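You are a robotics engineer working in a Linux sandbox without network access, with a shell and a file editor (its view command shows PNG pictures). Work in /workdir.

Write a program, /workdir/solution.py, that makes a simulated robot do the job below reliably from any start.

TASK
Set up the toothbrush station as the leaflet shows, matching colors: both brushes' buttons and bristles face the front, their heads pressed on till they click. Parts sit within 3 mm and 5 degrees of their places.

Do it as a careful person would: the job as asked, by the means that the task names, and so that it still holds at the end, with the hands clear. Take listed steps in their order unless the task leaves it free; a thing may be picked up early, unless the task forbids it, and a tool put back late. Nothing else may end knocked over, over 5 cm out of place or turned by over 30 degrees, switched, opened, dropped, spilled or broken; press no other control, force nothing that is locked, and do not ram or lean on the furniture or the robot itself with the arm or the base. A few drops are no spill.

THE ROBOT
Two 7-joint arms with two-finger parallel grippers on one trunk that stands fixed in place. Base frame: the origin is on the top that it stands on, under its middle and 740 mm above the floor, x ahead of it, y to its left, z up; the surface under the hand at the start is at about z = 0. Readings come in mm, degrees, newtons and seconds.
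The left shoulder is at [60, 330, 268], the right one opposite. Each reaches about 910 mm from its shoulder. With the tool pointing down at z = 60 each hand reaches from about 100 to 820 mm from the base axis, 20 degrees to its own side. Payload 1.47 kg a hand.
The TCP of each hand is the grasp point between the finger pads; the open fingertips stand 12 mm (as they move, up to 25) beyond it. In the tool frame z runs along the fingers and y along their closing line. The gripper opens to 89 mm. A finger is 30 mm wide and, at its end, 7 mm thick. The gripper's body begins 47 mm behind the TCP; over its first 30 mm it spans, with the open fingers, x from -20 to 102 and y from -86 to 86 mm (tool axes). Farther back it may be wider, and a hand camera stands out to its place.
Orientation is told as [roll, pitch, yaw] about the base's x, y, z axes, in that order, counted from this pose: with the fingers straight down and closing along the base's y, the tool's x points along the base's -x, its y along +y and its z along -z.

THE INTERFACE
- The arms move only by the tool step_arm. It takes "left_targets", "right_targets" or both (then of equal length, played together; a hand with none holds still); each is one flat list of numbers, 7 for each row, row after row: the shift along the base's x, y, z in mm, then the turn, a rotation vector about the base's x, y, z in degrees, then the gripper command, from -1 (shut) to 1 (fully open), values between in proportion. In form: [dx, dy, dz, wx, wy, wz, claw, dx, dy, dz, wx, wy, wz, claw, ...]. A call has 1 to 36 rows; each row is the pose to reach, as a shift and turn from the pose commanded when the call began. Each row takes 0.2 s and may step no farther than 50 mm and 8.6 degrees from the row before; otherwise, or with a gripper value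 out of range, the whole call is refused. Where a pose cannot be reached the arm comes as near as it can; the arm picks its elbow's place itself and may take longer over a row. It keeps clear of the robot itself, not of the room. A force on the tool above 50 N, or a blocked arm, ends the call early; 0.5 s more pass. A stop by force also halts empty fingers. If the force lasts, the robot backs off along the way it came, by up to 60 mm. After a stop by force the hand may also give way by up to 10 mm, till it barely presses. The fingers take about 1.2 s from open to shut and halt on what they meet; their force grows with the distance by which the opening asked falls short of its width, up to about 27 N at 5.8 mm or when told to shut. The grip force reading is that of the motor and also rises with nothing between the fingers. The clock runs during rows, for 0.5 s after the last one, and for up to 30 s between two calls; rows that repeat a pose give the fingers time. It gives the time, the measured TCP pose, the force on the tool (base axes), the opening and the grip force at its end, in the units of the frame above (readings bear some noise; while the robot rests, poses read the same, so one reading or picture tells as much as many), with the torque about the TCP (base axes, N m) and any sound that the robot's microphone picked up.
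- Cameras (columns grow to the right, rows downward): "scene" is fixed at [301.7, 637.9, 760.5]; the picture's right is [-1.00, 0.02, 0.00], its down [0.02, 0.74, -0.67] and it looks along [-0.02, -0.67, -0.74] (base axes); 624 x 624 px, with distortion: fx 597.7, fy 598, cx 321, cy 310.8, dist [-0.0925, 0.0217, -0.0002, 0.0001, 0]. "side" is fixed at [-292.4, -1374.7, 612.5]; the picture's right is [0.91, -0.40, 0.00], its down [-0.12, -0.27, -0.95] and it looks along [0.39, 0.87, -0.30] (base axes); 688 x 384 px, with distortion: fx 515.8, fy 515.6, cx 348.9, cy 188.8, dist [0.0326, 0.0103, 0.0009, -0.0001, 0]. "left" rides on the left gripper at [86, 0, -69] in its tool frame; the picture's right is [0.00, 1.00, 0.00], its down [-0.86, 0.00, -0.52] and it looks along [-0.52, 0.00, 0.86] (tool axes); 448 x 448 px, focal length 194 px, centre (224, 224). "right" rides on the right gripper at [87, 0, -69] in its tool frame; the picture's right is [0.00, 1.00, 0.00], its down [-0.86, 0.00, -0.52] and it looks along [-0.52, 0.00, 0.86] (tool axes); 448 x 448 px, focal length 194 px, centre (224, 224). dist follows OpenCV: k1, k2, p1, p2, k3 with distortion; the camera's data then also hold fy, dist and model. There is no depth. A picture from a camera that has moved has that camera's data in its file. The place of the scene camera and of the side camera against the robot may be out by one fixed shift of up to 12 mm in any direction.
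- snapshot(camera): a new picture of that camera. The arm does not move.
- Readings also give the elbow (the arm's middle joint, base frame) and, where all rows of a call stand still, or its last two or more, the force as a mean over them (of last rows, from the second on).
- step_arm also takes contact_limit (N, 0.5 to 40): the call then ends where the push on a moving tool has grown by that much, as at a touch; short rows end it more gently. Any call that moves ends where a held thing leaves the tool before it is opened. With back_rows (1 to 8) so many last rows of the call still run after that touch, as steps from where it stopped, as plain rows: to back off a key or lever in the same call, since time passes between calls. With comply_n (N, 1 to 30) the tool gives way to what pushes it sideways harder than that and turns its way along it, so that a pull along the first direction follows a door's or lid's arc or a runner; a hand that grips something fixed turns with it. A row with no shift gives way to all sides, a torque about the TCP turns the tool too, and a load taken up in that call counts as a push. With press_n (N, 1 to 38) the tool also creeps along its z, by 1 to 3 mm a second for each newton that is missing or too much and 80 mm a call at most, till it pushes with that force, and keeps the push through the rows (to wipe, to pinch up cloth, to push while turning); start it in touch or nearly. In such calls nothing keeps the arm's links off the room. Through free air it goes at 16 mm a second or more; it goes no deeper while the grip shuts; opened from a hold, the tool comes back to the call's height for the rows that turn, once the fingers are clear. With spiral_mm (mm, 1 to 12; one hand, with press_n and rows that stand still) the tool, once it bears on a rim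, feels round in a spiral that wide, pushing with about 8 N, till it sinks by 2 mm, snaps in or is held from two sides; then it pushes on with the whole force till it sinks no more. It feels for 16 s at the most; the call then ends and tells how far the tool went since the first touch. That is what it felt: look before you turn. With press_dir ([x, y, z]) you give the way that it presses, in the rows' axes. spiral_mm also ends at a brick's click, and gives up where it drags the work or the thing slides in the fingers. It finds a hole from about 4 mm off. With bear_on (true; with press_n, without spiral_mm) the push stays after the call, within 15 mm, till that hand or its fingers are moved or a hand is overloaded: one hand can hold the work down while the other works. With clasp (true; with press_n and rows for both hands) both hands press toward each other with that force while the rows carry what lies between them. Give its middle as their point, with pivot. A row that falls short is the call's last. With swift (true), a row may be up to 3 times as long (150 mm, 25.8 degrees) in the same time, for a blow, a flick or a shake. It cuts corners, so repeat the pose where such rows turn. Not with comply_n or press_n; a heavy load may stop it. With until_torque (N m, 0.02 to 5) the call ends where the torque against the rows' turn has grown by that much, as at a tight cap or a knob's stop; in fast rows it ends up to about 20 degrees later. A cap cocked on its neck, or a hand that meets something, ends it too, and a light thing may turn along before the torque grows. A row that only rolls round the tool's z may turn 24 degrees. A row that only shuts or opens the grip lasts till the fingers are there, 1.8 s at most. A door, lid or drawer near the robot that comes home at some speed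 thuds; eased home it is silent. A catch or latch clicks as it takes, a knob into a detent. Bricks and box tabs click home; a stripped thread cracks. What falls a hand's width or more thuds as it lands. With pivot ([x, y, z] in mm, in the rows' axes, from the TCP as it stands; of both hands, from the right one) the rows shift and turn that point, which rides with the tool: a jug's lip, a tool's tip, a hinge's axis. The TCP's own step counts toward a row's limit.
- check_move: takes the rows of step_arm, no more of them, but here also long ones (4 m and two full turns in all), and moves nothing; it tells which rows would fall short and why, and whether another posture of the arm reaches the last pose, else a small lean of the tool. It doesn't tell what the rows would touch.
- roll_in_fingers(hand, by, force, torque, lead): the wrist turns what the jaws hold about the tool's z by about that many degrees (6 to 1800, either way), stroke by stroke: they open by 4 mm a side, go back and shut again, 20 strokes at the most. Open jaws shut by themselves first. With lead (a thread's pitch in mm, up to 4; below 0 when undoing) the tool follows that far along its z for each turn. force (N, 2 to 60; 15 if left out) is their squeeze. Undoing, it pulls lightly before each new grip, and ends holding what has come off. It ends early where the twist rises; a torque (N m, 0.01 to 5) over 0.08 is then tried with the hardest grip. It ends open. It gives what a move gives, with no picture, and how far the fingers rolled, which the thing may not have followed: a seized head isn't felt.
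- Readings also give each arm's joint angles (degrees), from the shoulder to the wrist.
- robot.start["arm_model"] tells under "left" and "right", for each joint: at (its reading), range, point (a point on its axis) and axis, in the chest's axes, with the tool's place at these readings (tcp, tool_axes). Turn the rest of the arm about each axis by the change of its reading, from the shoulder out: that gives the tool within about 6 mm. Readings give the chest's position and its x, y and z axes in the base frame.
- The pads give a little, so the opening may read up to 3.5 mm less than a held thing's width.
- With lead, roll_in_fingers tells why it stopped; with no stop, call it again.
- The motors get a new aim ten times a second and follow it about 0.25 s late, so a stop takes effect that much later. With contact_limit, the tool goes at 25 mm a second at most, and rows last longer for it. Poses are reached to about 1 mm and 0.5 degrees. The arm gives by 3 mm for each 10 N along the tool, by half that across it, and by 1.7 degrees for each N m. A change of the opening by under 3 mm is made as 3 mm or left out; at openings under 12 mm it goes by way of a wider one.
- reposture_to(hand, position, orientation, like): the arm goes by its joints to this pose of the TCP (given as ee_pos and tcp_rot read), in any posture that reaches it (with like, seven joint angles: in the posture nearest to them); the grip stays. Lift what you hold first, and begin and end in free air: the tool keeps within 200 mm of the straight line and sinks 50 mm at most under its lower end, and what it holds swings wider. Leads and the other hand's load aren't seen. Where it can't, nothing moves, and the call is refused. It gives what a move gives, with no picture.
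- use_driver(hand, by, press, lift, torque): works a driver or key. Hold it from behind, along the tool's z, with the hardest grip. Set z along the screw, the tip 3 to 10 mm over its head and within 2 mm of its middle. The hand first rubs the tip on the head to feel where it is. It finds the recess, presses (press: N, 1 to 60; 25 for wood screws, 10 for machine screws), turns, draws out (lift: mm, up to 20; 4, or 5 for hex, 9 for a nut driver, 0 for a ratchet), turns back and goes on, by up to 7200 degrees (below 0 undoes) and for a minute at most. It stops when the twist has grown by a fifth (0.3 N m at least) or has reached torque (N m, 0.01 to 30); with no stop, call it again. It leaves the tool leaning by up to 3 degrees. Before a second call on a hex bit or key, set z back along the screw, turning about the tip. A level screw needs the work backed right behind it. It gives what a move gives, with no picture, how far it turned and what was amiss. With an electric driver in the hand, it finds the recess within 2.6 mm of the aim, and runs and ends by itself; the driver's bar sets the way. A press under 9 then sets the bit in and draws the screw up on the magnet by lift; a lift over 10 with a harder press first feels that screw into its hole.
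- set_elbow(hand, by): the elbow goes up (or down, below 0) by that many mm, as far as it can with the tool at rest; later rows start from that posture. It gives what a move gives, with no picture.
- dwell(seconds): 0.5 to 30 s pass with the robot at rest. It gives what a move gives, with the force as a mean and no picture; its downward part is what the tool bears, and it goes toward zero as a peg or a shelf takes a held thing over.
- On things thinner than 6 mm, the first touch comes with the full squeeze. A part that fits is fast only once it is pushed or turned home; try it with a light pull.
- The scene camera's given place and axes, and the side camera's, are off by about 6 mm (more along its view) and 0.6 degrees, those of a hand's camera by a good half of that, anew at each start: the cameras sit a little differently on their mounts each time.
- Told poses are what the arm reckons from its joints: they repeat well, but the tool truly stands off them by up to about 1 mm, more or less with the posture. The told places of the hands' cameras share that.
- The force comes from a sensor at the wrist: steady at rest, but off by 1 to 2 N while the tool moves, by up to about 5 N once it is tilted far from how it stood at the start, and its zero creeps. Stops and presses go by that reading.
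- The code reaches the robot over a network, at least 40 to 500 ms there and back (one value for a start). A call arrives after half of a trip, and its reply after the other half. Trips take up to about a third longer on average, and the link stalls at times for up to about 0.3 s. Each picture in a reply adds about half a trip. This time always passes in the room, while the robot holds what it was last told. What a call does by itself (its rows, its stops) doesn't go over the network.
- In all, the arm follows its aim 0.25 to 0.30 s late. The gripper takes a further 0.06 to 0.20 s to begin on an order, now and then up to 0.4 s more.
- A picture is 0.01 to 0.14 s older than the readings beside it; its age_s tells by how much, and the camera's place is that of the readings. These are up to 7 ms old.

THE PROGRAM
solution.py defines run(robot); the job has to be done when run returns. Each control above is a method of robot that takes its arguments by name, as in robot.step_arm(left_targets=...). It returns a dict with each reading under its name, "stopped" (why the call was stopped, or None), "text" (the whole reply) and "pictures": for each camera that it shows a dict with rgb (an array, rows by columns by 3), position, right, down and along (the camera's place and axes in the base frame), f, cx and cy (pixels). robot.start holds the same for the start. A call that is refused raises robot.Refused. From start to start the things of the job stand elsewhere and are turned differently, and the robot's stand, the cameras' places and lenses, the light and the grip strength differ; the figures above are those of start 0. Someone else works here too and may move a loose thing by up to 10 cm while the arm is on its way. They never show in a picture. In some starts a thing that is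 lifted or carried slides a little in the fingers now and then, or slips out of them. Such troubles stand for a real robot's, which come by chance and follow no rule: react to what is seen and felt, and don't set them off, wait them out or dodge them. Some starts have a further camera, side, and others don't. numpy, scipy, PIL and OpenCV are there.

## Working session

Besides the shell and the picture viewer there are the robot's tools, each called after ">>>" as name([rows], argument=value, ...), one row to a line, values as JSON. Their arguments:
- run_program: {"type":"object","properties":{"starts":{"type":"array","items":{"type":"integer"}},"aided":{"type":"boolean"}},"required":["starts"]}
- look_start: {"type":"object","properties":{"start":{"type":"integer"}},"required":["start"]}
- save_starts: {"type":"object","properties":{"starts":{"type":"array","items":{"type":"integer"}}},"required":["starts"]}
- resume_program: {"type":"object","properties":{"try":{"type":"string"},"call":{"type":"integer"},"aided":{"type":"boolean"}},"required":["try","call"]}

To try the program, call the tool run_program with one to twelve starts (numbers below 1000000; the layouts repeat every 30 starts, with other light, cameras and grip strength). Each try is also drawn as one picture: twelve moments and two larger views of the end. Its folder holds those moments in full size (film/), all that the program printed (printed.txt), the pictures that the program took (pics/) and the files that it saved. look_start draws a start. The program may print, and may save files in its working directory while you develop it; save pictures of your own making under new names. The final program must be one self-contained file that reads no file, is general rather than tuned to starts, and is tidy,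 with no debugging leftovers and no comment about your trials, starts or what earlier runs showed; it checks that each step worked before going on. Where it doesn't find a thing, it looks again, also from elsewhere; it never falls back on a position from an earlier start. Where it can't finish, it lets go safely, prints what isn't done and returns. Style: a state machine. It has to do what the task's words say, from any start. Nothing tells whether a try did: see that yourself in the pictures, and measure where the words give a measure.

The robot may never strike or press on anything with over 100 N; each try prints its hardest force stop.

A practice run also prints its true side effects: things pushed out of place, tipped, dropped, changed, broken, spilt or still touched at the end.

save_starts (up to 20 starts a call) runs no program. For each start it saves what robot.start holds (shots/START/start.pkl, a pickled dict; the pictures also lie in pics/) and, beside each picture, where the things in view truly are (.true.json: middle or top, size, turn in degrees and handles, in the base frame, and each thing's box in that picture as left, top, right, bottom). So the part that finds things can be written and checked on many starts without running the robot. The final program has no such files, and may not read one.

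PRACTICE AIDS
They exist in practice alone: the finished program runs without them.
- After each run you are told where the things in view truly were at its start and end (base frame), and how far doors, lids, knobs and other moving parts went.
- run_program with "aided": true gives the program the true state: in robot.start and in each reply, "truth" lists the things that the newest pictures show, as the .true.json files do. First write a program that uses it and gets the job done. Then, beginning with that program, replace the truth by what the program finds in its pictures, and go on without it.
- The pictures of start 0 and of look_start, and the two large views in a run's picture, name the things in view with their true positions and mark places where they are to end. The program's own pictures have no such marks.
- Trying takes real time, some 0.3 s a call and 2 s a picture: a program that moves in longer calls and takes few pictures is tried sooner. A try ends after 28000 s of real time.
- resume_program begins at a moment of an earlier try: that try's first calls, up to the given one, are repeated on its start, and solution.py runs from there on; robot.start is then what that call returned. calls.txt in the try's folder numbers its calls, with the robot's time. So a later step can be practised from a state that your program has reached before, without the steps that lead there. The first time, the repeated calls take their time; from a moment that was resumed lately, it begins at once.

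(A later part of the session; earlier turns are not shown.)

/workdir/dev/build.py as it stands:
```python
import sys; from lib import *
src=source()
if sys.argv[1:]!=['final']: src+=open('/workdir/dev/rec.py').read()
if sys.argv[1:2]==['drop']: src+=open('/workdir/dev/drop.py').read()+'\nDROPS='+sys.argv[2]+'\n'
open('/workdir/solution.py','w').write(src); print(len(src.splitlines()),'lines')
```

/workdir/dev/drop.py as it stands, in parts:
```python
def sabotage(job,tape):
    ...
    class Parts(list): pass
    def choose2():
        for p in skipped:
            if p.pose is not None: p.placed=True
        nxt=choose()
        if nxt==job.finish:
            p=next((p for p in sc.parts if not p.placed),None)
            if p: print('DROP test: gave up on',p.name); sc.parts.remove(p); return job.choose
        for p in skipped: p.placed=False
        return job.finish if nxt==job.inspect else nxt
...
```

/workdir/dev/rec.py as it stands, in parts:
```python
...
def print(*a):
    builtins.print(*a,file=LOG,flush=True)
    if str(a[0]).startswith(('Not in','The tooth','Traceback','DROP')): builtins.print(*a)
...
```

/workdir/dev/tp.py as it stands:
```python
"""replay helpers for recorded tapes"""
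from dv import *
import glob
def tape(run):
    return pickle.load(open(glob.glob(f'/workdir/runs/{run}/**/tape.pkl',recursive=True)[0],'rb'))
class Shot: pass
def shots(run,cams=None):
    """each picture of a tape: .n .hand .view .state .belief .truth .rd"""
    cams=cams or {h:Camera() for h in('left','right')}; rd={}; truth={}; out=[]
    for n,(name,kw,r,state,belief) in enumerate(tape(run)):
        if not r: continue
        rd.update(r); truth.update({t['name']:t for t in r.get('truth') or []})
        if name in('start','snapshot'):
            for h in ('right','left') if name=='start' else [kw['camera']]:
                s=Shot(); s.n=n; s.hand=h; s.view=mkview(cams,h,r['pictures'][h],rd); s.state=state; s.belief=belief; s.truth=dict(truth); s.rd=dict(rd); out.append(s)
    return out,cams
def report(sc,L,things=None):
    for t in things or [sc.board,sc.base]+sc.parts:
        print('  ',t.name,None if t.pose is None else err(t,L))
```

```bash
cd /workdir/dev; cat show.py lg.sh vf.sh; cat mock.py
```

```text
"""python show.py RUN n1 n2 ... : pictures of a tape with the beliefs that followed drawn in"""
from tp import *
import re
def logfile(run): return next(f for f in (f'/workdir/runs/{run}/log.txt',f'/workdir/runs/{run}/printed.txt') if os.path.exists(f))
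def mounts(run,cams):
    m=[eval(l.split('mounts')[1]) for l in open(logfile(run)) if l.strip().startswith('mounts')]
    if m: cams["right"].mount,cams["left"].mount=map(np.array,m[min(1,len(m)-1)])
class Hand:
    def __init__(s,n): s.name=n
def scene_of(belief):
    sc=Scene()
    for t in [sc.board,sc.base]+sc.parts:
        t.pose,h,t.placed=belief[t.name]; t.holder=h and Hand(h)
        if h: t.pivot=np.array(t.holds[0].at,float)
    return sc
if __name__=='__main__':
    run=sys.argv[1]; S,cams=shots(run); mounts(run,cams); ims=[]; raw='raw' in sys.argv; sca=next((float(a[1:]) for a in sys.argv if a[0]=='x'),2)
    for s in S:
        if str(s.n) in sys.argv[2:]:
            sc=scene_of(s.belief)
            im=overlay(s.view,sc.known(),s=2) if not raw else np.ascontiguousarray(cv2.resize(s.view.rgb[::-1,::-1,::-1].astype(np.uint8),None,fx=2,fy=2,interpolation=cv2.INTER_CUBIC))
            im=cv2.resize(im,None,fx=sca/2,fy=sca/2,interpolation=cv2.INTER_AREA); cv2.putText(im,f'{s.n} {s.hand} {s.state}',(5,20),0,.6,(0,0,255),2); ims.append(im)
    sheet(ims,min(len(ims),max(1,int(2000/448/sca))))
#!/bin/bash
# compact log of a run
grep -v ' picture ' $(ls /workdir/runs/$1/log.txt /workdir/runs/$1/printed.txt 2>/dev/null | head -1) | grep -v 'lim None' | grep -v set_elbow | grep -v -E ' (CARRY|RELEASE) ' | sed -e 's/stopped in row \([0-9]*\) ([a-z]* hand): the force.*/TOUCH\1/' -e 's/ elb [0-9]* J7 [-0-9]*//' -e 's/ | base err [^|]*lean [0-9./]* *\(|\|$\)/ \1/' | cut -c1-${2:-200}
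grep -v -E ' (carry|release|grasp|press|insert|align|verify) ' $1 | sed -e 's/  */ /g' -e 's/\(base\|drawer\|sand timer\|[a-z]* head\|cover\|cup\|[a-z]* handle\):[01]\.[0-9] *//g' -e 's/ [0-9.]*s / /' -e 's/ open .* \(SEAT\|ASIDE\)/ \1/' -e 's/ place \[[^]]*\]//' | cut -c1-110
"""offline stand-in for the robot: python mock.py START [flags m,s,d,b] [seed]"""
from dv import *
import copy
class Refused(Exception): pass
CAP={'drawer':1.7,'sand timer':1.1,'cover':3,'cup':2,'head':2.1,'handle':2}
PLAY={'drawer':1.6,'sand timer':.9,'cover':2.7,'cup':1,'head':.8,'handle':1.2}
def kind(t): return t.name if t.name in CAP else t.name.split()[-1]
MT=np.eye(4); MT[:3,:3]=np.array([[0,1,0],[-.857,0,-.515],[-.515,0,.857]]).T; MT[:3,:3]=Rotation.from_matrix(MT[:3,:3]).as_matrix(); MT[:3,3]=(86,0,-69)
uu,vv=np.meshgrid(np.arange(448),np.arange(448)); RAYS=unit(np.stack([(uu-223.5)/194,(vv-223.5)/194,np.ones_like(uu,float)],-1))
def rgb_of(m):
    l,a,b=PALETTE[MATERIALS.index(m)] if m not in('hidden','lit') else (-1.8,.13,.13) if m=='hidden' else (.5,.135,.08); a+=-.15; b+=-.19; g=np.log(150)+l-(a+b)/3
    return np.exp([g+a,g,g+b])-10
class Mock:
    Refused=Refused
    def __init__(s,start,flags='',seed=0,verbose=False):
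        s.rng=np.random.default_rng(start*100+seed); s.flags=flags; s.v=verbose; s.t=0; s.pics=0; s.log=[]; s.ncalls=0; s.spent=0; s.order=[]
        st=pickle.load(open(f'/workdir/shots/{start}/start.pkl','rb')); s.st=st; L=layout(start)
        s.W=Scene(); W=s.W
        for th in [W.board,W.base]+W.parts:
            t=L[TN[th.name]]; R=spin(Z,t['yaw']+90); tilt=t.get('tilt',0)
            if tilt>3: R=(spin(Y,-tilt) if tilt<45 else spin(Z,s.rng.uniform(0,360))@spin(Y,90))@R
            th.pose=pose(np.array(t['centre'])-apply(R,th.middle))@R
            if th is W.board: th.pose[2,3]=8
            elif tilt<=3: th.pose[2,3]=8.6
            elif tilt>45: th.pose[2,3]+=-apply(th.pose,th.corners)[:,2].min()
            else: th.pose[2,3]+=.3-apply(th.pose,th.corners)[:,2].min()
        W.walls=make_walls(W.board); s.P=Planner(W,[],None)
        s.cmd={h:tool_of(st,h) for h in('left','right')}; s.at=dict(s.cmd); s.gap={h:88.8 for h in s.cmd}; s.held={h:None for h in s.cmd}
        s.mount={h:pose(s.rng.normal(0,1,3)*(2,2,5),s.rng.normal(0,.3,3)) for h in s.cmd}
        s.arm={h:Arm(None,st,h,1 if h=='left' else -1) for h in s.cmd}; s.moved=set(); s.fate={}
        s.start=s.readings(); s.start['arm_model']=st['arm_model']; s.start['pictures']={h:s.render(h) for h in s.cmd}
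    def note(s,*a):
        m=' '.join(map(str,a))
        if not s.log or s.log[-1]!=m:
            s.log.append(m)
            if s.v: print('      MOCK',m)
    def readings(s,**k):
        r=dict(stopped=None,text='',time_s=s.t); r['chest position']=[0,0,268]
        for h,p in s.at.items():
            r[h+'_ee_pos']=list(np.round(p[:3,3],1)); r[h+'_tcp_rot']=list(np.round(Rotation.from_matrix((p@DOWN)[:3,:3]).as_euler('xyz',degrees=True),1))
            r[h+'_finger_gap']=s.gap[h]; r[h+'_joint angles']=[0]*6+[s.arm[h].posture(p)[2]-180]; r[h+'_elbow']=[0,0,500]; r[h+'_contact_force']=[0,0,0]
        r.update(k); return r
    def render(s,h):
        told=s.at[h]@MT; eye=pose(s.rng.normal(0,.3,3))@told@s.mount[h]
        img=np.ones((448,448,3))*rgb_of('table'); dep=np.full((448,448),np.inf); items=[]
        for k in s.at: items+=[(so,s.at[k]) for so in gripper(round(s.gap[k]))[:-1]]
        for t in s.W.known(): items+=[(so,t.pose) for so in t.solids]
        items.sort(key=lambda x:x[0].material in('glass','lid'))
        for so,pl in items:
            loc=inverse(pl)@eye; c=apply(inverse(loc),so.corners)
            if (c[:,2]<5).all(): continue
            if (c[:,2]>5).all():
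                u=223.5+194*c[:,:2]/c[:,2:]; lo=np.clip(np.floor(u.min(0)).astype(int),0,448); hi=np.clip(np.ceil(u.max(0)).astype(int)+1,0,448)
            else: lo,hi=(0,0),(448,448)
            sl=(slice(lo[1],hi[1]),slice(lo[0],hi[0])); r=RAYS[sl]
            if not r.size: continue
            rays=r.reshape(-1,3)@loc[:3,:3].T; d=so.hit(loc[:3,3],rays); ok=d<dep[sl].ravel()
            if not ok.any(): continue
            pts=loc[:3,3]+rays[ok]*d[ok,None]; n=so.normals[(pts@so.normals.T-so.offsets).argmax(1)]@pl[:3,:3].T
            col=(rgb_of(so.material)+10)*(.66+.34*(n@unit(np.array([-.3,.2,1]))))[:,None]-10; ok=ok.reshape(r.shape[:2])
            if so.material=='glass': col=.3*img[sl][ok]+.7*col
            img[sl][ok]=col; dep[sl][ok]=d.reshape(ok.shape)[ok]
        img=cv2.GaussianBlur(img,(0,0),.8)+s.rng.normal(0,1.5,img.shape)
        return dict(rgb=np.clip(img,0,255).astype(np.uint8),position=told[:3,3],right=told[:3,0],down=told[:3,1],along=told[:3,2],f=194,cx=224,cy=224)
    def snapshot(s,camera):
        t0=time.process_time(); s.pics+=1; s.t+=.4; r=dict(pictures={camera:s.render(camera)}); s.spent+=time.process_time()-t0; return r
    def rows(s,kw):
        h='left' if 'left_targets' in kw else 'right'; a=np.array(kw[h+'_targets']).reshape(-1,7)
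        if not 1<=len(a)<=36: s.note('REFUSED rows',len(a)); raise Refused()
        out=[]
        for r in a:
            p=pose(turn=r[3:6])@s.cmd[h]; p[:3,3]=s.cmd[h][:3,3]+r[:3]; out.append(p)
        return h,a,out
    def ok(s,h,p): return 138<s.arm[h].posture(p)[3]<645
    def check_move(s,**kw):
        h,a,rows=s.rows(kw); s.t+=.3
        bad=[i+1 for i,p in enumerate(rows) if not s.ok(h,p)]
        return dict(text='every row is in reach' if not bad else 'hand would fall short: row %d'%bad[0])
    def set_elbow(s,**k): return s.readings()
    def contact(s,h,tool,limit):
        W=s.W; part=s.held[h] and s.held[h][0]; skip=[part]
        if part:
            pl=tool@s.held[h][1]; off=W.offset(part,pl); k=kind(part)
            if k=='drawer':
                loc=inverse(raised(W.seat_pose(part),1.8))@pl; tip=apply(loc,(72.4,0,0)); off=off._replace(beside=max(abs(tip[1]),abs(tip[2])))
            if off.beside<9 and off.short<(part.seat.length+4 if k=='drawer' else part.seat.hover) and off.lean<12:
                skip+=[W.base,part.seat.on]+([p for p in W.parts if p.placed and kind(p)=='head'] if k=='cover' else [])
                if off.short<part.seat.length:
                    if off.beside>CAP[k] and not s.inside: return 'rim %s %.1f'%(part.name,off.beside)
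                    s.inside=True
                    if part.clicks and not part.clicked and off.short<12:
                        if (limit or 50)<12: return 'friction'
                        if off.short<2: part.clicked=True; s.heard='snap'
                    if off.short<0: return 'seat'
                else: s.inside=False
            else:
                pts=apply(pl,part.corners); low=pts[pts[:,2].argmin()]
                if low[2]<W.floor(low)-.6: return 'floor'
            for o in W.known(W.board,*skip):
                if np.linalg.norm(o.centre-apply(pl,part.middle))<250:
                    c=apply(inverse(pl)@o.pose,o.cloud()); c=c[((c>part.low)&(c<part.high)).all(1)]
                    if len(c) and min(so.room(c).min() for so in part.solids)<-.8: return 'held %s hits %s'%(part.name,o.name)
        sh=bare_hand(round(s.gap[h]))
        for o in W.known(W.board,part):
            if np.linalg.norm(o.centre-tool[:3,3])<330 and sh.clearance([tool],apply(o.pose,o.cloud()),enough=-99)<-.3: return 'hand hits '+o.name
        if sh.clearance([tool],np.zeros((0,3)),W.walls,-99)<-.3: return 'hand hits wall'
    inside=False
    def drop(s,part,far):
        W=s.W; c=part.centre
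        for k in range(300):
            R=spin(Z,s.rng.uniform(0,360))@spin(Y,0 if kind(part)=='drawer' else 90)@spin(Z,s.rng.choice([90,180,270]) if part.faced else 0)
            q=c+s.rng.normal(0,far+k/3,3); part.pose=pose(q-apply(R,part.middle))@R; part.pose[2,3]+=8-apply(part.pose,part.corners)[:,2].min()
            if s.free(part): return
    def free(s,part,room=6):
        W=s.W
        if (abs(apply(inverse(W.board.pose),part.centre)[:2])>BOARD_HALF-20).any(): return False
        return Shape(0,part,SAME,hand=False).clearance([part.pose],s.P.cloud(W.known(part)))>room
    def fingers(s,h,want):
        W=s.W; tool=s.at[h]
        if s.held[h]:
            if want>s.gap[h]:
                part=s.held[h][0]; s.held[h]=None; s.gap[h]=want; off=W.offset(part,part.pose)
                if s.inside:
                    S=W.seat_pose(part); loc=inverse(S)@part.pose; lat=loc[:3,3]+off.short*part.seat.way; lat*=min(1,PLAY[kind(part)]/max(np.linalg.norm(lat),1e-6))
                    if kind(part)=='drawer': part.pose=S@pose((-max(0,off.short),lat[1],0))
                    else: part.pose=S@pose(lat+Z*(12 if part.clicks and not part.clicked else 0),Z*lean_and_yaw(loc)[1])
                    part.placed=True; s.order.append(part.name)
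                else:
                    low=apply(part.pose,part.corners)[:,2].min()-W.floor(part.centre)
                    if low<5 and lean(part.pose)<8: part.pose=upright(part.pose); part.pose[2,3]=W.floor(part.centre)+.6; s.note('set down',part.name)
                    elif low<5 and lean(part.pose)>70: part.pose[2,3]-=low; s.note('laid down',part.name)
                    else: s.note('DROPPED by release',part.name,low); s.drop(part,20)
                s.inside=False
            return
        if want<s.gap[h]:
            tip=tip_reach(max(want,20))
            for p in W.parts:
                c=apply(inverse(tool)@p.pose,np.vstack([p.cloud()]+[so.points for so in p.solids])); c=c[(abs(c[:,0])<15)&(abs(c[:,1])<s.gap[h]/2+1)&(c[:,2]<tip)&(c[:,2]>tip-38)]
                if len(c)>3 and np.ptp(c[:,1])>want:
                    rel=inverse(tool)@p.pose
                    ax=int(kind(p)=='drawer')
                    if kind(p) in('head','drawer') and abs(rel[1,ax])>.985 and np.ptp(c[:,1])<20 and (kind(p)=='drawer' or apply(inverse(rel),c)[:,2].min()>50):
                        m=c.mean(0); rel=pose(m)@pose(turn=np.degrees(np.cross(rel[:3,ax],Y*np.sign(rel[1,ax]))))@pose(-m)@rel; w=14.1 if kind(p)=='head' else 16
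                        rel=pose(-Y*apply(rel,p.holds[0].at)[1])@rel
                    else: w=np.ptp(c[:,1]); rel=pose(-Y*(c[:,1].max()+c[:,1].min())/2)@rel
                    s.held[h]=[p,rel]; s.gap[h]=w; p.pose=tool@rel; s.inside=p.placed; p.placed=False; s.grab=tool[:3,3].copy(); s.grabpt=c.mean(0)
                    s.fate=dict(slide='s' in s.flags and s.rng.random()<.4,drop='d' in s.flags and s.rng.random()<.2,at=s.rng.uniform(40,200)); return
        s.gap[h]=want
    def disturb(s,h):
        W=s.W; tool=s.at[h]
        if s.held[h]:
            part,rel=s.held[h]
            if np.linalg.norm(tool[:3,3]-s.grab)>s.fate['at']:
                if s.fate.pop('slide',0):
                    d=inverse(tool)[:3,:3]@(-Z*s.rng.uniform(2,6)); d[1]=0; d[0]+=s.rng.normal(0,1.5); a=s.rng.normal(0,3)
                    s.held[h][1]=pose(s.grabpt+d,Y*a)@pose(-s.grabpt)@rel; s.note('slide',part.name,d,round(a,1))
                if s.fate.pop('drop',0):
                    s.held[h]=None; s.gap[h]=0; s.drop(part,25); s.note('slip',part.name,part.centre); return True
        elif 'm' in s.flags and s.pics>=8:
            part=next((p for p in W.parts if not p.placed),None)
            if part and part not in s.moved and np.linalg.norm(part.centre-tool[:3,3])<s.rng.uniform(130,220):
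                s.moved.add(part)
                if s.rng.random()<.4:
                    th=W.base if 'b' in s.flags and s.rng.random()<.4 else part; p0=th.pose
                    for k in range(60):
                        a=s.rng.uniform(0,6.3); th.pose=pose(s.rng.uniform(20,100)*np.array([np.cos(a),np.sin(a),0]))@p0@spin(Z,s.rng.normal(0,25 if th is part else 4))
                        if th is W.base:
                            if Shape(0,th,SAME,hand=False).clearance([th.pose],s.P.cloud([p for p in W.parts if not p.placed]))>15 and abs(th.centre[0]-W.board.centre[0]-20)<40: W.carry_along(p0); s.note('moved base',th.centre); break
                        elif lean(p0)<1 and s.free(part,12): s.note('moved',part.name,part.centre); break
                    else: th.pose=p0
    def step_arm(s,contact_limit=None,**kw):
        t0=time.process_time(); r=s._step(contact_limit,kw); s.spent+=time.process_time()-t0; return r
    def _step(s,limit,kw):
        h,a,rows=s.rows(kw); s.ncalls+=1; s.heard=None; stop=None; s.t+=.8
        d=np.diff(np.vstack([np.zeros(6),a[:,:6]]),axis=0)
        if np.linalg.norm(d[:,:3],axis=1).max()>50 or max(angle_between(p,q) for p,q in zip([s.cmd[h]]+rows,rows))>8.6 or abs(a[:,6]).max()>1: s.note('REFUSED step'); raise Refused()
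        want=(a[0,6]+1)*44.4
        if abs(want-s.gap[h])>1 and not(s.held[h] and want<s.gap[h]): s.fingers(h,want); s.t+=.5
        noise=pose(s.rng.normal(0,.33,3)) if abs(d).max()>.01 else s.at[h]@inverse(s.cmd[h])
        for row in rows:
            p0=s.cmd[h]; dist=distance(p0,row); s.t+=max(.2,dist/25 if limit else 0)
            if not s.ok(h,row): s.note('FELL SHORT',row[:3,3]); break
            w0,w1=s.arm[h].posture(p0)[2],s.arm[h].posture(row)[2]
            if abs(w0-w1)>180: s.note('WINDING',round(w0),round(w1))
            n=int(max(dist,2*angle_between(p0,row))/(.7 if limit else 12))+1
            for i in range(n):
                p=blend(p0,row,(i+1)/n); c=s.contact(h,noise@p,limit) if dist>.01 else None
                if c and limit and not s.contact(h,s.at[h],limit): stop=c; break
                if c and not limit and c not in('seat','friction'): s.note('COLLISION',c)
                s.cmd[h]=p; s.at[h]=noise@p
                if s.held[h]: s.held[h][0].pose=s.at[h]@s.held[h][1]
            if stop:
                if stop not in('seat','friction','floor'): s.note('touch',stop)
                break
            if s.disturb(h): stop='the held thing left'; break
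        k=dict(stopped=stop)
        if s.heard: k['heard']=s.heard
        return s.readings(**k)
    def verdict(s):
        W=s.W; bad=[]
        for p in W.parts:
            o=W.offset(p,p.pose)
            if max(abs(o.short),o.beside)>3 or max(o.lean,o.spun)>5 or p.clicks and not p.clicked: bad.append((p.name,np.array(o)))
        return bad
def trace(job,mock=None,verbose=True):
    def wrap(name):
        f=getattr(job,name)
        def g():
            t0=time.process_time(); sp=mock.spent
            try: return f()
            finally:
                p=job.plan; dt=time.process_time()-t0-(mock.spent-sp); x=''
                if name=='choose' and p:
                    t=p.part.pose@p.grip if p.part.pose is not None else SAME; e=p.goal.pose@spin(Z,p.spin)@p.grip
                    x=f'{p.part.name} {p.arm.name} hold z{p.hold.at[2]} pick {np.r_[p.arm.posture(t)[0][:2],p.arm.posture(t)[1:]]} place {np.r_[p.arm.posture(e)[0][:2],p.arm.posture(e)[1:]]} open {p.opening} rel {p.release} {"SEAT" if p.goal.length else "ASIDE"}'
                if name in('survey','find'):
                    x=' '.join(f'{a.name}:{"--" if a.pose is None else np.round(np.linalg.norm(a.centre-b.centre),1)}' for a,b in zip([job.scene.base]+job.scene.parts,[mock.W.base]+mock.W.parts))
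                if verbose: print(f'{mock.t:5.0f} {name:9s} {dt:4.1f}s',x)
        g.__name__=name; return g
    for n in 'find_station survey find choose approach grasp carry align replan put_down insert back_off press release verify lose recover give_up inspect finish'.split(): setattr(job,n,wrap(n))
if __name__=='__main__':
    starts=eval(sys.argv[1]); one=isinstance(starts,int); flags=sys.argv[2] if len(sys.argv)>2 else ''; seed=int(sys.argv[3]) if len(sys.argv)>3 else 0
    for st in [starts] if one else starts:
        t0=time.process_time(); m=Mock(st,flags,seed,one); job=Job(m); trace(job,m,one)
        try: job.run()
        except Exception:
            import traceback; traceback.print_exc()
        print('START',st,flags,seed,'BAD' if m.verdict() else 'ok',m.verdict(),'sim %.0f pics %d calls %d cpu %.0f'%(m.t,m.pics,m.ncalls,time.process_time()-t0-m.spent),'' if one else m.log,flush=True)
```

```bash
cd /workdir/dev; export OMP_NUM_THREADS=1; (time python mock.py "[12,18]" 2>&1 | tail -8) & (python mock.py "[2,7]" 2>&1 | tail -8); wait
```

```text
The toothbrush station is set up.
START 12  0 ok [] sim 340 pics 55 calls 115 cpu 26 ['set down drawer']
The toothbrush station is set up.
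START 18  0 ok [] sim 386 pics 62 calls 131 cpu 30 ['set down drawer', 'set down cup']
The toothbrush station is set up.
START 2  0 ok [] sim 354 pics 56 calls 117 cpu 27 ['set down drawer', 'set down cover']
The toothbrush station is set up.
START 7  0 ok [] sim 360 pics 56 calls 116 cpu 31 ['set down drawer', 'set down blue handle']
real	1m27.540s
user	1m25.201s
sys	0m1.446s
```

```bash
cd /workdir/dev; export OMP_NUM_THREADS=1; head -12 tp.py | cut -c1-200; python - <<'E'
s=open('drop.py').read()
s=s.replace("    def choose2():\n","    def choose2():\n        if tape.t>430: print('DROP test: out of time'); return job.finish\n")
open('drop.py','w').write(s)
E
python build.py drop "{(220,189):['sand timer!','yellow head!'], (252,235):['green head!','cup!'], (228,233):['cover!','blue handle!'], '*':['pink handle!','pink head!']}"
nohup sh -c 'for a in "2 msd 1" "4 mbsd 2" "16 mbsd 2" "24 mbsd 2"; do python mock.py $a > "/tmp/h_$(echo $a | tr " " _).log" 2>&1; done' >/dev/null 2>&1 &
```

```text
"""replay helpers for recorded tapes"""
from dv import *
import glob
def tape(run):
    return pickle.load(open(glob.glob(f'/workdir/runs/{run}/**/tape.pkl',recursive=True)[0],'rb'))
class Shot: pass
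def shots(run,cams=None):
    """each picture of a tape: .n .hand .view .state .belief .truth .rd"""
    cams=cams or {h:Camera() for h in('left','right')}; rd={}; truth={}; out=[]
    for n,(name,kw,r,state,belief) in enumerate(tape(run)):
        if not r: continue
        rd.update(r); truth.update({t['name']:t for t in r.get('truth') or []})
2003 lines
```

>>> run_program(starts=[33,39,43,47], aided=true)

```text
start 33: the program ran to its end; ended at 198 s after 100 calls; force stops 0; side effects: none; picture: runs/025_start33/film.png
truly, at the start (base frame, mm): blue toothbrush handle middle [428.0, 290.0, 91.0], turned -70.0 degrees; pink toothbrush handle middle [428.0, 210.0, 91.0], turned -115.0 degrees; green brush head middle [356.0, -180.0, 48.0], turned -90.0 degrees; yellow brush head middle [276.0, -180.0, 48.0], turned -90.0 degrees; brush head cover middle [452.0, -190.0, 64.0], turned 45.0 degrees; upturned gargle cup middle [212.0, 331.0, 48.0], turned 147.0 degrees; sand timer middle [432.0, 345.0, 48.0], turned 69.0 degrees; drip drawer middle [220.0, 189.0, 18.0], turned -61.0 degrees; blue brush head middle [276.0, -249.0, 49.0], turned -110.0 degrees; pink brush head middle [356.0, -251.0, 49.0], turned -65.0 degrees; toothbrush station base middle [398.0, 20.0, 34.0], turned -90.0 degrees; toothbrush board middle [358.0, 20.0, 11.0], turned -90.0 degrees; toothbrush station leaflet middle [650.0, -51.0, 133.0], turned -91.0 degrees; lavender guest soap middle [417.0, 480.0, 19.0], turned -86.0 degrees; lavender guest soap middle [483.0, 480.0, 19.0], turned -93.0 degrees
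truly, at the end (base frame, mm): blue toothbrush handle middle [428.0, 290.0, 91.0], turned -70.0 degrees; pink toothbrush handle middle [428.0, 210.0, 91.0], turned -115.0 degrees; green brush head middle [356.0, -180.0, 48.0], turned -90.0 degrees; yellow brush head middle [395.0, -84.0, 82.0], turned -90.0 degrees; brush head cover middle [452.0, -190.0, 64.0], turned 45.0 degrees; upturned gargle cup middle [212.0, 331.0, 48.0], turned 147.0 degrees; sand timer middle [429.0, 20.0, 75.0], turned 78.0 degrees; drip drawer middle [220.0, 189.0, 18.0], turned -61.0 degrees; blue brush head middle [276.0, -249.0, 49.0], turned -110.0 degrees; pink brush head middle [356.0, -251.0, 49.0], turned -65.0 degrees; blue guest towel middle [348.0, -502.0, 22.0], its own corners [[424.0, -600.0, 3.0], [329.0, -537.0, 3.0], [217.0, -539.0, 35.0], [402.0, -354.0, 12.0]], 30% lying open; lavender guest soap middle [417.0, 480.0, 19.0], turned -86.0 degrees; lavender guest soap middle [483.0, 480.0, 19.0], turned -93.0 degrees; bamboo drain grid middle [450.0, 578.0, 19.0], turned -2.0 degrees; china soap dish middle [575.0, 530.0, 18.0], turned -90.0 degrees; soap board middle [563.0, 530.0, 4.0], turned -90.0 degrees
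DROP sand timer from [432.1 324.4 248.4]
DROP yellow head from [ 276.1 -179.4  128.6]
Not in place: drawer, green head, cover, cup, pink handle, blue handle, blue head, pink head

start 39: the program ran to its end; ended at 162 s after 95 calls; force stops 0; side effects: none; picture: runs/025_start39/film.png
truly, at the start (base frame, mm): blue toothbrush handle middle [428.0, 340.0, 91.0], turned -70.0 degrees; pink toothbrush handle middle [428.0, 260.0, 91.0], turned -115.0 degrees; green brush head middle [356.0, -130.0, 48.0], turned -90.0 degrees; yellow brush head middle [276.0, -130.0, 48.0], turned -90.0 degrees; brush head cover middle [435.0, -128.0, 64.0], turned 100.0 degrees; upturned gargle cup middle [215.0, 349.0, 48.0], turned -37.0 degrees; sand timer middle [359.0, 241.0, 48.0], turned -108.0 degrees; drip drawer middle [252.0, 235.0, 18.0], turned -90.0 degrees; blue brush head middle [276.0, -199.0, 48.0], turned -110.0 degrees; pink brush head middle [356.0, -201.0, 48.0], turned -65.0 degrees; toothbrush station base middle [398.0, 70.0, 34.0], turned -90.0 degrees; toothbrush board middle [358.0, 70.0, 11.0], turned -90.0 degrees; toothbrush station leaflet middle [641.0, 63.0, 133.0], turned -92.0 degrees; blue guest towel middle [349.0, -452.0, 22.0], its own corners [[425.0, -549.0, 3.0], [329.0, -486.0, 3.0], [217.0, -489.0, 34.0], [402.0, -305.0, 13.0]], 30% lying open; lavender guest soap middle [417.0, 530.0, 19.0], turned -86.0 degrees; lavender guest soap middle [483.0, 530.0, 19.0], turned -93.0 degrees
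truly, at the end (base frame, mm): blue toothbrush handle middle [428.0, 340.0, 91.0], turned -70.0 degrees; pink toothbrush handle middle [428.0, 260.0, 91.0], turned -115.0 degrees; green brush head middle [396.0, -10.0, 82.0], turned -90.0 degrees; yellow brush head middle [276.0, -130.0, 48.0], turned -90.0 degrees; brush head cover middle [435.0, -128.0, 64.0], turned 100.0 degrees; upturned gargle cup middle [399.0, 162.0, 75.0], turned -107.0 degrees; sand timer middle [359.0, 241.0, 49.0], turned -108.0 degrees; drip drawer middle [252.0, 235.0, 18.0], turned -90.0 degrees; blue brush head middle [276.0, -199.0, 49.0], turned -110.0 degrees; pink brush head middle [356.0, -201.0, 49.0], turned -65.0 degrees; blue guest towel middle [349.0, -452.0, 22.0], its own corners [[425.0, -549.0, 3.0], [329.0, -486.0, 3.0], [217.0, -489.0, 35.0], [402.0, -304.0, 12.0]], 30% lying open; lavender guest soap middle [417.0, 530.0, 19.0], turned -86.0 degrees; lavender guest soap middle [483.0, 530.0, 19.0], turned -93.0 degrees; bamboo drain grid middle [450.0, 628.0, 19.0], turned -2.0 degrees
DROP green head from [ 355.9 -129.5  126.8]
DROP cup from [297.  266.4 158.4]
Not in place: drawer, sand timer, yellow head, cover, pink handle, blue handle, blue head, pink head

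start 43: the program ran to its end; ended at 244 s after 135 calls; force stops 0; side effects: none; picture: runs/025_start43/film.png
truly, at the start (base frame, mm): blue toothbrush handle middle [428.0, 340.0, 91.0], turned -70.0 degrees; pink toothbrush handle middle [428.0, 260.0, 91.0], turned -115.0 degrees; green brush head middle [356.0, -130.0, 48.0], turned -90.0 degrees; yellow brush head middle [276.0, -130.0, 48.0], turned -90.0 degrees; brush head cover middle [450.0, -143.0, 64.0], turned -56.0 degrees; upturned gargle cup middle [297.0, 433.0, 48.0], turned -86.0 degrees; sand timer middle [334.0, 305.0, 48.0], turned 152.0 degrees; drip drawer middle [228.0, 233.0, 18.0], turned -109.0 degrees; blue brush head middle [276.0, -199.0, 48.0], turned -110.0 degrees; pink brush head middle [356.0, -201.0, 48.0], turned -65.0 degrees; toothbrush station base middle [398.0, 70.0, 34.0], turned -90.0 degrees; toothbrush board middle [358.0, 70.0, 11.0], turned -90.0 degrees; toothbrush station leaflet middle [644.0, 54.0, 133.0], turned -88.0 degrees; lavender guest soap middle [417.0, 530.0, 19.0], turned -86.0 degrees; lavender guest soap middle [483.0, 530.0, 19.0], turned -93.0 degrees
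truly, at the end (base frame, mm): blue toothbrush handle middle [380.0, 100.0, 117.0], turned -90.0 degrees; pink toothbrush handle middle [428.0, 260.0, 91.0], turned -115.0 degrees; green brush head middle [356.0, -130.0, 48.0], turned -90.0 degrees; yellow brush head middle [276.0, -130.0, 48.0], turned -90.0 degrees; brush head cover middle [398.0, -22.0, 90.0], turned -57.0 degrees; upturned gargle cup middle [297.0, 433.0, 48.0], turned -86.0 degrees; sand timer middle [293.0, 355.0, 19.0], turned -141.0 degrees; drip drawer middle [227.0, 234.0, 18.0], turned -108.0 degrees; blue brush head middle [276.0, -199.0, 49.0], turned -110.0 degrees; pink brush head middle [356.0, -201.0, 49.0], turned -65.0 degrees; blue guest towel middle [349.0, -452.0, 22.0], its own corners [[425.0, -549.0, 3.0], [329.0, -486.0, 3.0], [217.0, -489.0, 35.0], [402.0, -304.0, 12.0]], 30% lying open; lavender guest soap middle [417.0, 530.0, 19.0], turned -86.0 degrees; lavender guest soap middle [483.0, 530.0, 19.0], turned -93.0 degrees; bamboo drain grid middle [450.0, 628.0, 19.0], turned -2.0 degrees
DROP cover from [399.5 -21.6 199.6]
DROP blue handle from [428.2 340.1 205.3]
Not in place: drawer, sand timer, yellow head, green head, cup, pink handle, blue head, pink head

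start 47: the program ran to its end; ended at 435 s after 255 calls; force stops 0; side effects: none; picture: runs/025_start47/film.png
truly, at the start (base frame, mm): blue toothbrush handle middle [378.0, 290.0, 91.0], turned -70.0 degrees; pink toothbrush handle middle [378.0, 210.0, 91.0], turned -115.0 degrees; green brush head middle [306.0, -180.0, 48.0], turned -90.0 degrees; yellow brush head middle [226.0, -180.0, 48.0], turned -90.0 degrees; brush head cover middle [357.0, -283.0, 64.0], turned 46.0 degrees; upturned gargle cup middle [161.0, 284.0, 48.0], turned -99.0 degrees; sand timer middle [415.0, 91.0, 49.0], turned 34.0 degrees; drip drawer middle [202.0, 185.0, 18.0], turned -90.0 degrees; blue brush head middle [226.0, -249.0, 48.0], turned -110.0 degrees; pink brush head middle [306.0, -251.0, 48.0], turned -65.0 degrees; toothbrush station leaflet middle [583.0, 21.0, 133.0], turned -91.0 degrees; toothbrush station base middle [348.0, 20.0, 34.0], turned -90.0 degrees; toothbrush board middle [308.0, 20.0, 11.0], turned -90.0 degrees; blue guest towel middle [298.0, -502.0, 22.0], its own corners [[374.0, -600.0, 3.0], [279.0, -537.0, 3.0], [166.0, -539.0, 34.0], [352.0, -356.0, 13.0]], 30% lying open; bamboo towel tray middle [578.0, -480.0, 14.0], turned -90.0 degrees; lavender guest soap middle [433.0, 480.0, 19.0], turned -93.0 degrees
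truly, at the end (base frame, mm): blue toothbrush handle middle [378.0, 290.0, 91.0], turned -71.0 degrees; pink toothbrush handle middle [260.0, 85.0, 44.0], turned -126.0 degrees; green brush head middle [306.0, -180.0, 48.0], turned -90.0 degrees; yellow brush head middle [226.0, -180.0, 48.0], turned -90.0 degrees; brush head cover middle [357.0, -283.0, 65.0], turned 46.0 degrees; upturned gargle cup middle [161.0, 284.0, 48.0], turned -99.0 degrees; sand timer middle [415.0, 91.0, 49.0], turned 34.0 degrees; drip drawer middle [267.0, 240.0, 18.0], turned -90.0 degrees; blue brush head middle [226.0, -249.0, 49.0], turned -110.0 degrees; pink brush head middle [201.0, 122.0, 48.0], turned -90.0 degrees; blue guest towel middle [298.0, -502.0, 22.0], its own corners [[374.0, -600.0, 3.0], [279.0, -537.0, 3.0], [166.0, -539.0, 34.0], [352.0, -354.0, 12.0]], 30% lying open; lavender guest soap middle [367.0, 480.0, 19.0], turned -86.0 degrees; lavender guest soap middle [433.0, 480.0, 19.0], turned -93.0 degrees; bamboo drain grid middle [400.0, 578.0, 19.0], turned -2.0 degrees; china soap dish middle [525.0, 530.0, 18.0], turned -90.0 degrees; soap board middle [513.0, 530.0, 4.0], turned -90.0 degrees
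DROP pink handle from [341.9  44.6 171.1]
DROP test: gave up on pink handle
DROP pink head from [200.5 118.  172.5]
DROP test: out of time
Not in place: drawer, sand timer, yellow head, green head, cover, cup, blue handle, blue head, pink head
```

```bash
cd /workdir/dev; grep -v -E '^ +(#|fits)' ../runs/025_start47/log.txt | grep -v -E ' (CARRY|RELEASE) ' | sed -e 's/ | base err [^|]*lean [0-9./]* *\(|\|$\)/ \1/' | awk 'NR>28' | grep -v -E '^ {8}(board|base|drawer|sand|yellow|green|cover|cup|blue|mounts)' | cut -c1-170
```

```text
        pink handle err [-0.4  0.8  0.4] yaw -46.7 lean 113.1/113
        pink head err [-0.4 -0.6 -0.1] yaw -0.0 lean 0.1/0
   85   393 CHOOSE    1.3s pink handle right hold z66 pick [  -7.9  -54.9 -207.   297.9  375.2] place [ -58.    15.5 -105.   172.4  448.8] open 44 rel 42 ASIDE
   93   403 APPROACH  0.1s pink handle err [-0.4  1.2  0. ] yaw -27.2 lean 113.0/113 
   93   406 CHOOSE    1.1s pink handle right hold z66 pick [ -12.1  -52.9 -206.8  296.8  392.1] place [ -52.    30.  -120.   180.4  453.4] open 44 rel 42 ASIDE
   99   412 APPROACH  0.3s pink handle err [-0.4  1.2  0.1] yaw -20.6 lean 113.0/113 
   99   412 RECOVER   0.0s 
  111   451 CHOOSE    6.7s drawer right hold z10 pick [ -0.1   0.3  -0.   79.4 448.5] place [  0.   -0.    0.   74.2 516.4] open 32 rel 30 ASIDE
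      FORGET drawer
  122   467 APPROACH  0.4s drawer MISSING 
  122   467 CHOOSE    0.0s 
  139   494 FIND      1.8s 
        pink handle err [-0.4  1.2  0.1] yaw -20.6 lean 113.0/113
        pink head err [-0.4 -0.6 -0.1] yaw -0.0 lean 0.1/0
  147   528 CHOOSE    6.3s drawer right hold z10 pick [ -0.1   0.1  -2.1  75.8 506.3] place [ -0.   -0.    0.   74.2 516.4] open 32 rel 30 ASIDE
  160   538 APPROACH  0.4s drawer err [ 0.2  0.2 -0.3] yaw -0.2 lean 0.1/0 
  164   541 GRASP     0.0s drawer err [ 0.2  0.4 -0.1] yaw -0.2 lean 0.1/0 
  166   545 ALIGN     0.3s drawer err [ 1.3  0.4 -0.7] yaw 0.2 lean 0.5/0 | in hand [-0.9 -0.1  0. ] [ 0.5  0.6 -0.1]
  169   550 INSERT    0.0s drawer err [0.8 0.4 0. ] yaw 0.1 lean 0.2/0 | out 0.4
  172   554 VERIFY    0.2s drawer err [ 0.2 -0.3 -0.4] yaw 0.0 lean 0.2/0 | off [ 55.  220.5   0.4   0.1] placed False
      FORGET pink handle
  172   606 CHOOSE    5.4s 
  190   625 FIND      1.8s 
        pink handle err [-0.7  0.1 -0.2] yaw 101.9 lean 113.0/113
        pink head err [-0.4 -0.6 -0.1] yaw -0.0 lean 0.1/0
  197   638 CHOOSE    0.9s pink handle left hold z66 pick [ -7.7 -55.  152.9 244.7 154.1] place [ 58.  -15.5  75.  155.4 371.1] open 44 rel 42 ASIDE
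  206   656 APPROACH  0.6s pink handle err [-2.2 -0.5 -0.3] yaw 114.2 lean 113.1/113 
  213   665 CHOOSE    1.0s pink handle right hold z66 pick [ -18.9  -49.9 -206.3  295.3  418.4] place [  58.    15.5 -255.   308.1  262.5] open 44 rel 42 ASIDE
  222   677 APPROACH  0.4s pink handle err [-0.2  0.7 -0.1] yaw 124.3 lean 113.3/113 
  222   677 RECOVER   0.0s 
  222   679 CHOOSE    0.6s pink handle right hold z66 pick [ -14.6  -52.1 -206.7  296.3  401.8] place [  52.    30.  -240.   288.3  299.6] open 44 rel 42 ASIDE
  227   689 APPROACH  0.5s pink handle err [-0.8  0.8  0.4] yaw -93.3 lean 113.2/113 
  235   703 CHOOSE    1.1s pink handle left hold z66 pick [ -7.5 -55.3 152.9 245.1 154.5] place [-52.   30.  240.  283.8 269.5] open 44 rel 42 ASIDE
  241   713 APPROACH  0.2s pink handle err [-2.   0.2 -0.1] yaw -138.8 lean 113.2/113 
  247   728 CHOOSE    0.8s pink handle right hold z128 pick [ -20.5  -49.2 -206.   300.   453.6] place [  52.    30.  -240.   288.   291.8] open 40.4 rel 38.4 ASIDE
  254   737 APPROACH  0.2s pink handle err [ 0.   1.1 -0.3] yaw -95.6 lean 113.3/113 
  254   737 CHOOSE    0.0s 
DROP test: gave up on pink handle
  254   738 CHOOSE    0.3s pink head right hold z68 pick [ -0.1   0.1 -65.   82.7 193.3] place [ -0.2   0.4 -90.1 162.7 401.8] open 30 rel 28 SEAT
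  263   751 APPROACH  0.4s pink head err [-0.5  0.1 -0.1] yaw -0.0 lean 0.2/0 
  267   756 GRASP     0.0s pink head err [ 0.5  0.3 -0.1] yaw -0.0 lean 0.2/0 
DROP pink head from [200.5 118.  172.5]
  275   769 RECOVER   0.0s 
      FORGET pink head
  276   771 LOSE      0.0s 
  276   771 CHOOSE    0.0s 
  288   786 FIND      1.7s 
        pink head err [-0.9  0.5  0.7] yaw 65.2 lean 81.7/82
  296   798 CHOOSE    1.2s pink head left hold z16 pick [-11.5  60.7  15.9  45.7 293.3] place [ 20.   -0.   90.  156.1 249.1] open 30 rel 28 ASIDE
  305   810 APPROACH  0.4s pink head err [ 1.2 -0.3  0.5] yaw 51.9 lean 81.7/82 
  305   813 CHOOSE    1.1s pink head left hold z16 pick [-16.1  59.8   6.   33.3 283.3] place [ 20.   -0.   90.  155.8 250.8] open 30 rel 28 ASIDE
  311   822 APPROACH  0.3s pink head err [ 0.9 -0.3  0.2] yaw 51.9 lean 81.7/82 
  311   822 RECOVER   0.0s 
  316   834 CHOOSE    0.9s pink head right hold z16 pick [ -6.8  51.5  16.3  44.  485.3] place [ 21.2 -21.2  45.   40.8 302.3] open 30 rel 28 ASIDE
  325   849 APPROACH  0.4s pink head err [-0.2  0.1  0.2] yaw 65.2 lean 81.8/82 
  325   852 CHOOSE    1.2s pink head right hold z16 pick [ -9.3  51.   15.6  45.4 493.5] place [ 26.  -15.   60.   20.5 287.4] open 30 rel 28 ASIDE
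  331   863 APPROACH  0.4s pink head err [-0.5  0.   0.2] yaw 64.6 lean 81.8/82 
  337   873 GRASP     0.0s pink head err [-0.9 -0.   0.1] yaw 61.5 lean 81.8/82 
  341   884 ALIGN     0.3s pink head err [-0.4  0.3 -1.3] yaw 14.7 lean 2.2/1 | in hand [-0.6  0.7  0.2] [0.4 2.2 1.2]
  344   890 INSERT    0.0s pink head err [ 0.4  1.2 -1.2] yaw 14.1 lean 0.2/2 | out 0.2
  347   896 VERIFY    0.2s pink head err [ 0.1  0.2 -0.6] yaw 3.9 lean 0.3/0 | off [-8.5 26.9  0.5 39.8] placed False
  353   905 CHOOSE    0.2s pink head left hold z68 pick [  0.3   0.1  49.9 105.9 166.1] place [ -0.3   0.2  89.8 146.4 193.3] open 30 rel 28 SEAT
  359   916 APPROACH  0.4s pink head err [-0.4 -0.7 -0.6] yaw 1.9 lean 0.3/0 
  362   923 GRASP     0.0s pink head err [-0.7 -1.3 -0.5] yaw 0.9 lean 0.2/1 
  365   932 ALIGN     0.3s pink head err [ 0.1 -0.   0.3] yaw 1.3 lean 0.9/1 | in hand [-0.3  0.   0.3] [-0.2  0.7  0.3]
  369   939 INSERT    0.0s pink head err [ 0.1 -0.5  0.1] yaw -0.2 lean 0.5/1 | out 11.2
  373   955 PRESS     0.0s pink head err [ 0.2 -3.3 -0.7] yaw -0.2 lean 0.4/6 | out -8.6
  377   965 VERIFY    0.2s pink head err [-0.4 -3.6  7.7] yaw 1.2 lean 4.9/5 | off [-0.1  3.3  5.2  1.4] placed False
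  377   966 CHOOSE    0.2s pink head left hold z68 pick [  4.9   0.3  91.2 150.9 215.6] place [ -0.3   0.2  89.8 146.4 193.1] open 30 rel 28 SEAT
  382   975 APPROACH  0.4s pink head err [-0.5 -3.9  7.6] yaw 1.4 lean 5.0/5 
  386   982 GRASP     0.0s pink head err [ 0.1 -3.9  7.6] yaw 1.4 lean 5.0/5 
  387   988 INSERT    0.0s pink head err [ 0.6 -4.   7.2] yaw 0.7 lean 0.3/1 | out -0.7
  391   999 PRESS     0.0s pink head err [ 0.5 -6.1 -1.2] yaw -0.4 lean 0.8/5 | out -9.1
  395  1011 VERIFY    0.3s pink head err [-0.9 -4.9  7.8] yaw -0.4 lean 2.8/1 | off [-0.1  0.6  2.9  0.2] placed False
  395  1012 CHOOSE    0.2s pink head left hold z68 pick [  2.6   1.   89.6 147.2 209.3] place [ -0.3   0.2  89.8 146.4 193.1] open 30 rel 28 SEAT
  400  1021 APPROACH  0.4s pink head err [-0.6 -5.   7.6] yaw -0.2 lean 2.8/1 
  404  1027 GRASP     0.0s pink head err [ 0.5 -5.   7.6] yaw -0.2 lean 2.8/1 
  405  1031 INSERT    0.0s pink head err [ 0.4 -4.3  7.6] yaw -0.2 lean 0.3/1 | out -0.4
  409  1045 PRESS     0.0s pink head err [ 0.4 -7.5 -0.7] yaw -0.3 lean 0.5/3 | out -8.7
  413  1055 VERIFY    0.3s pink head err [-0.3 -4.6  7.9] yaw -0.4 lean 2.1/0 | off [-0.   1.3  2.3  0.1] placed False
  413  1056 CHOOSE    0.2s pink head left hold z68 pick [  2.    0.5  89.6 147.3 204.2] place [ -0.3   0.2  89.8 146.4 193.1] open 30 rel 28 SEAT
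  418  1064 APPROACH  0.4s pink head err [-0.1 -4.6  7.7] yaw -0.3 lean 2.1/0 
  422  1069 GRASP     0.0s pink head err [-0.1 -4.7  7.6] yaw -0.3 lean 2.1/0 
  423  1072 INSERT    0.0s pink head err [ 0.1 -4.8  7.6] yaw -0.4 lean 0.3/2 | out -0.4
  427  1083 PRESS     0.0s pink head err [ 1.2 -8.  -1.7] yaw -0.4 lean 0.7/3 | out -9.6
  431  1092 VERIFY    0.3s pink head err [-0.3 -5.3  7.8] yaw -0.4 lean 2.3/0 | off [-0.1  0.7  2.5  0.2] placed False
DROP test: out of time
Not in place: drawer, sand timer, yellow head, green head, cover, cup, blue handle, blue head, pink head
  435  1097 FINISH    0.0s 
```

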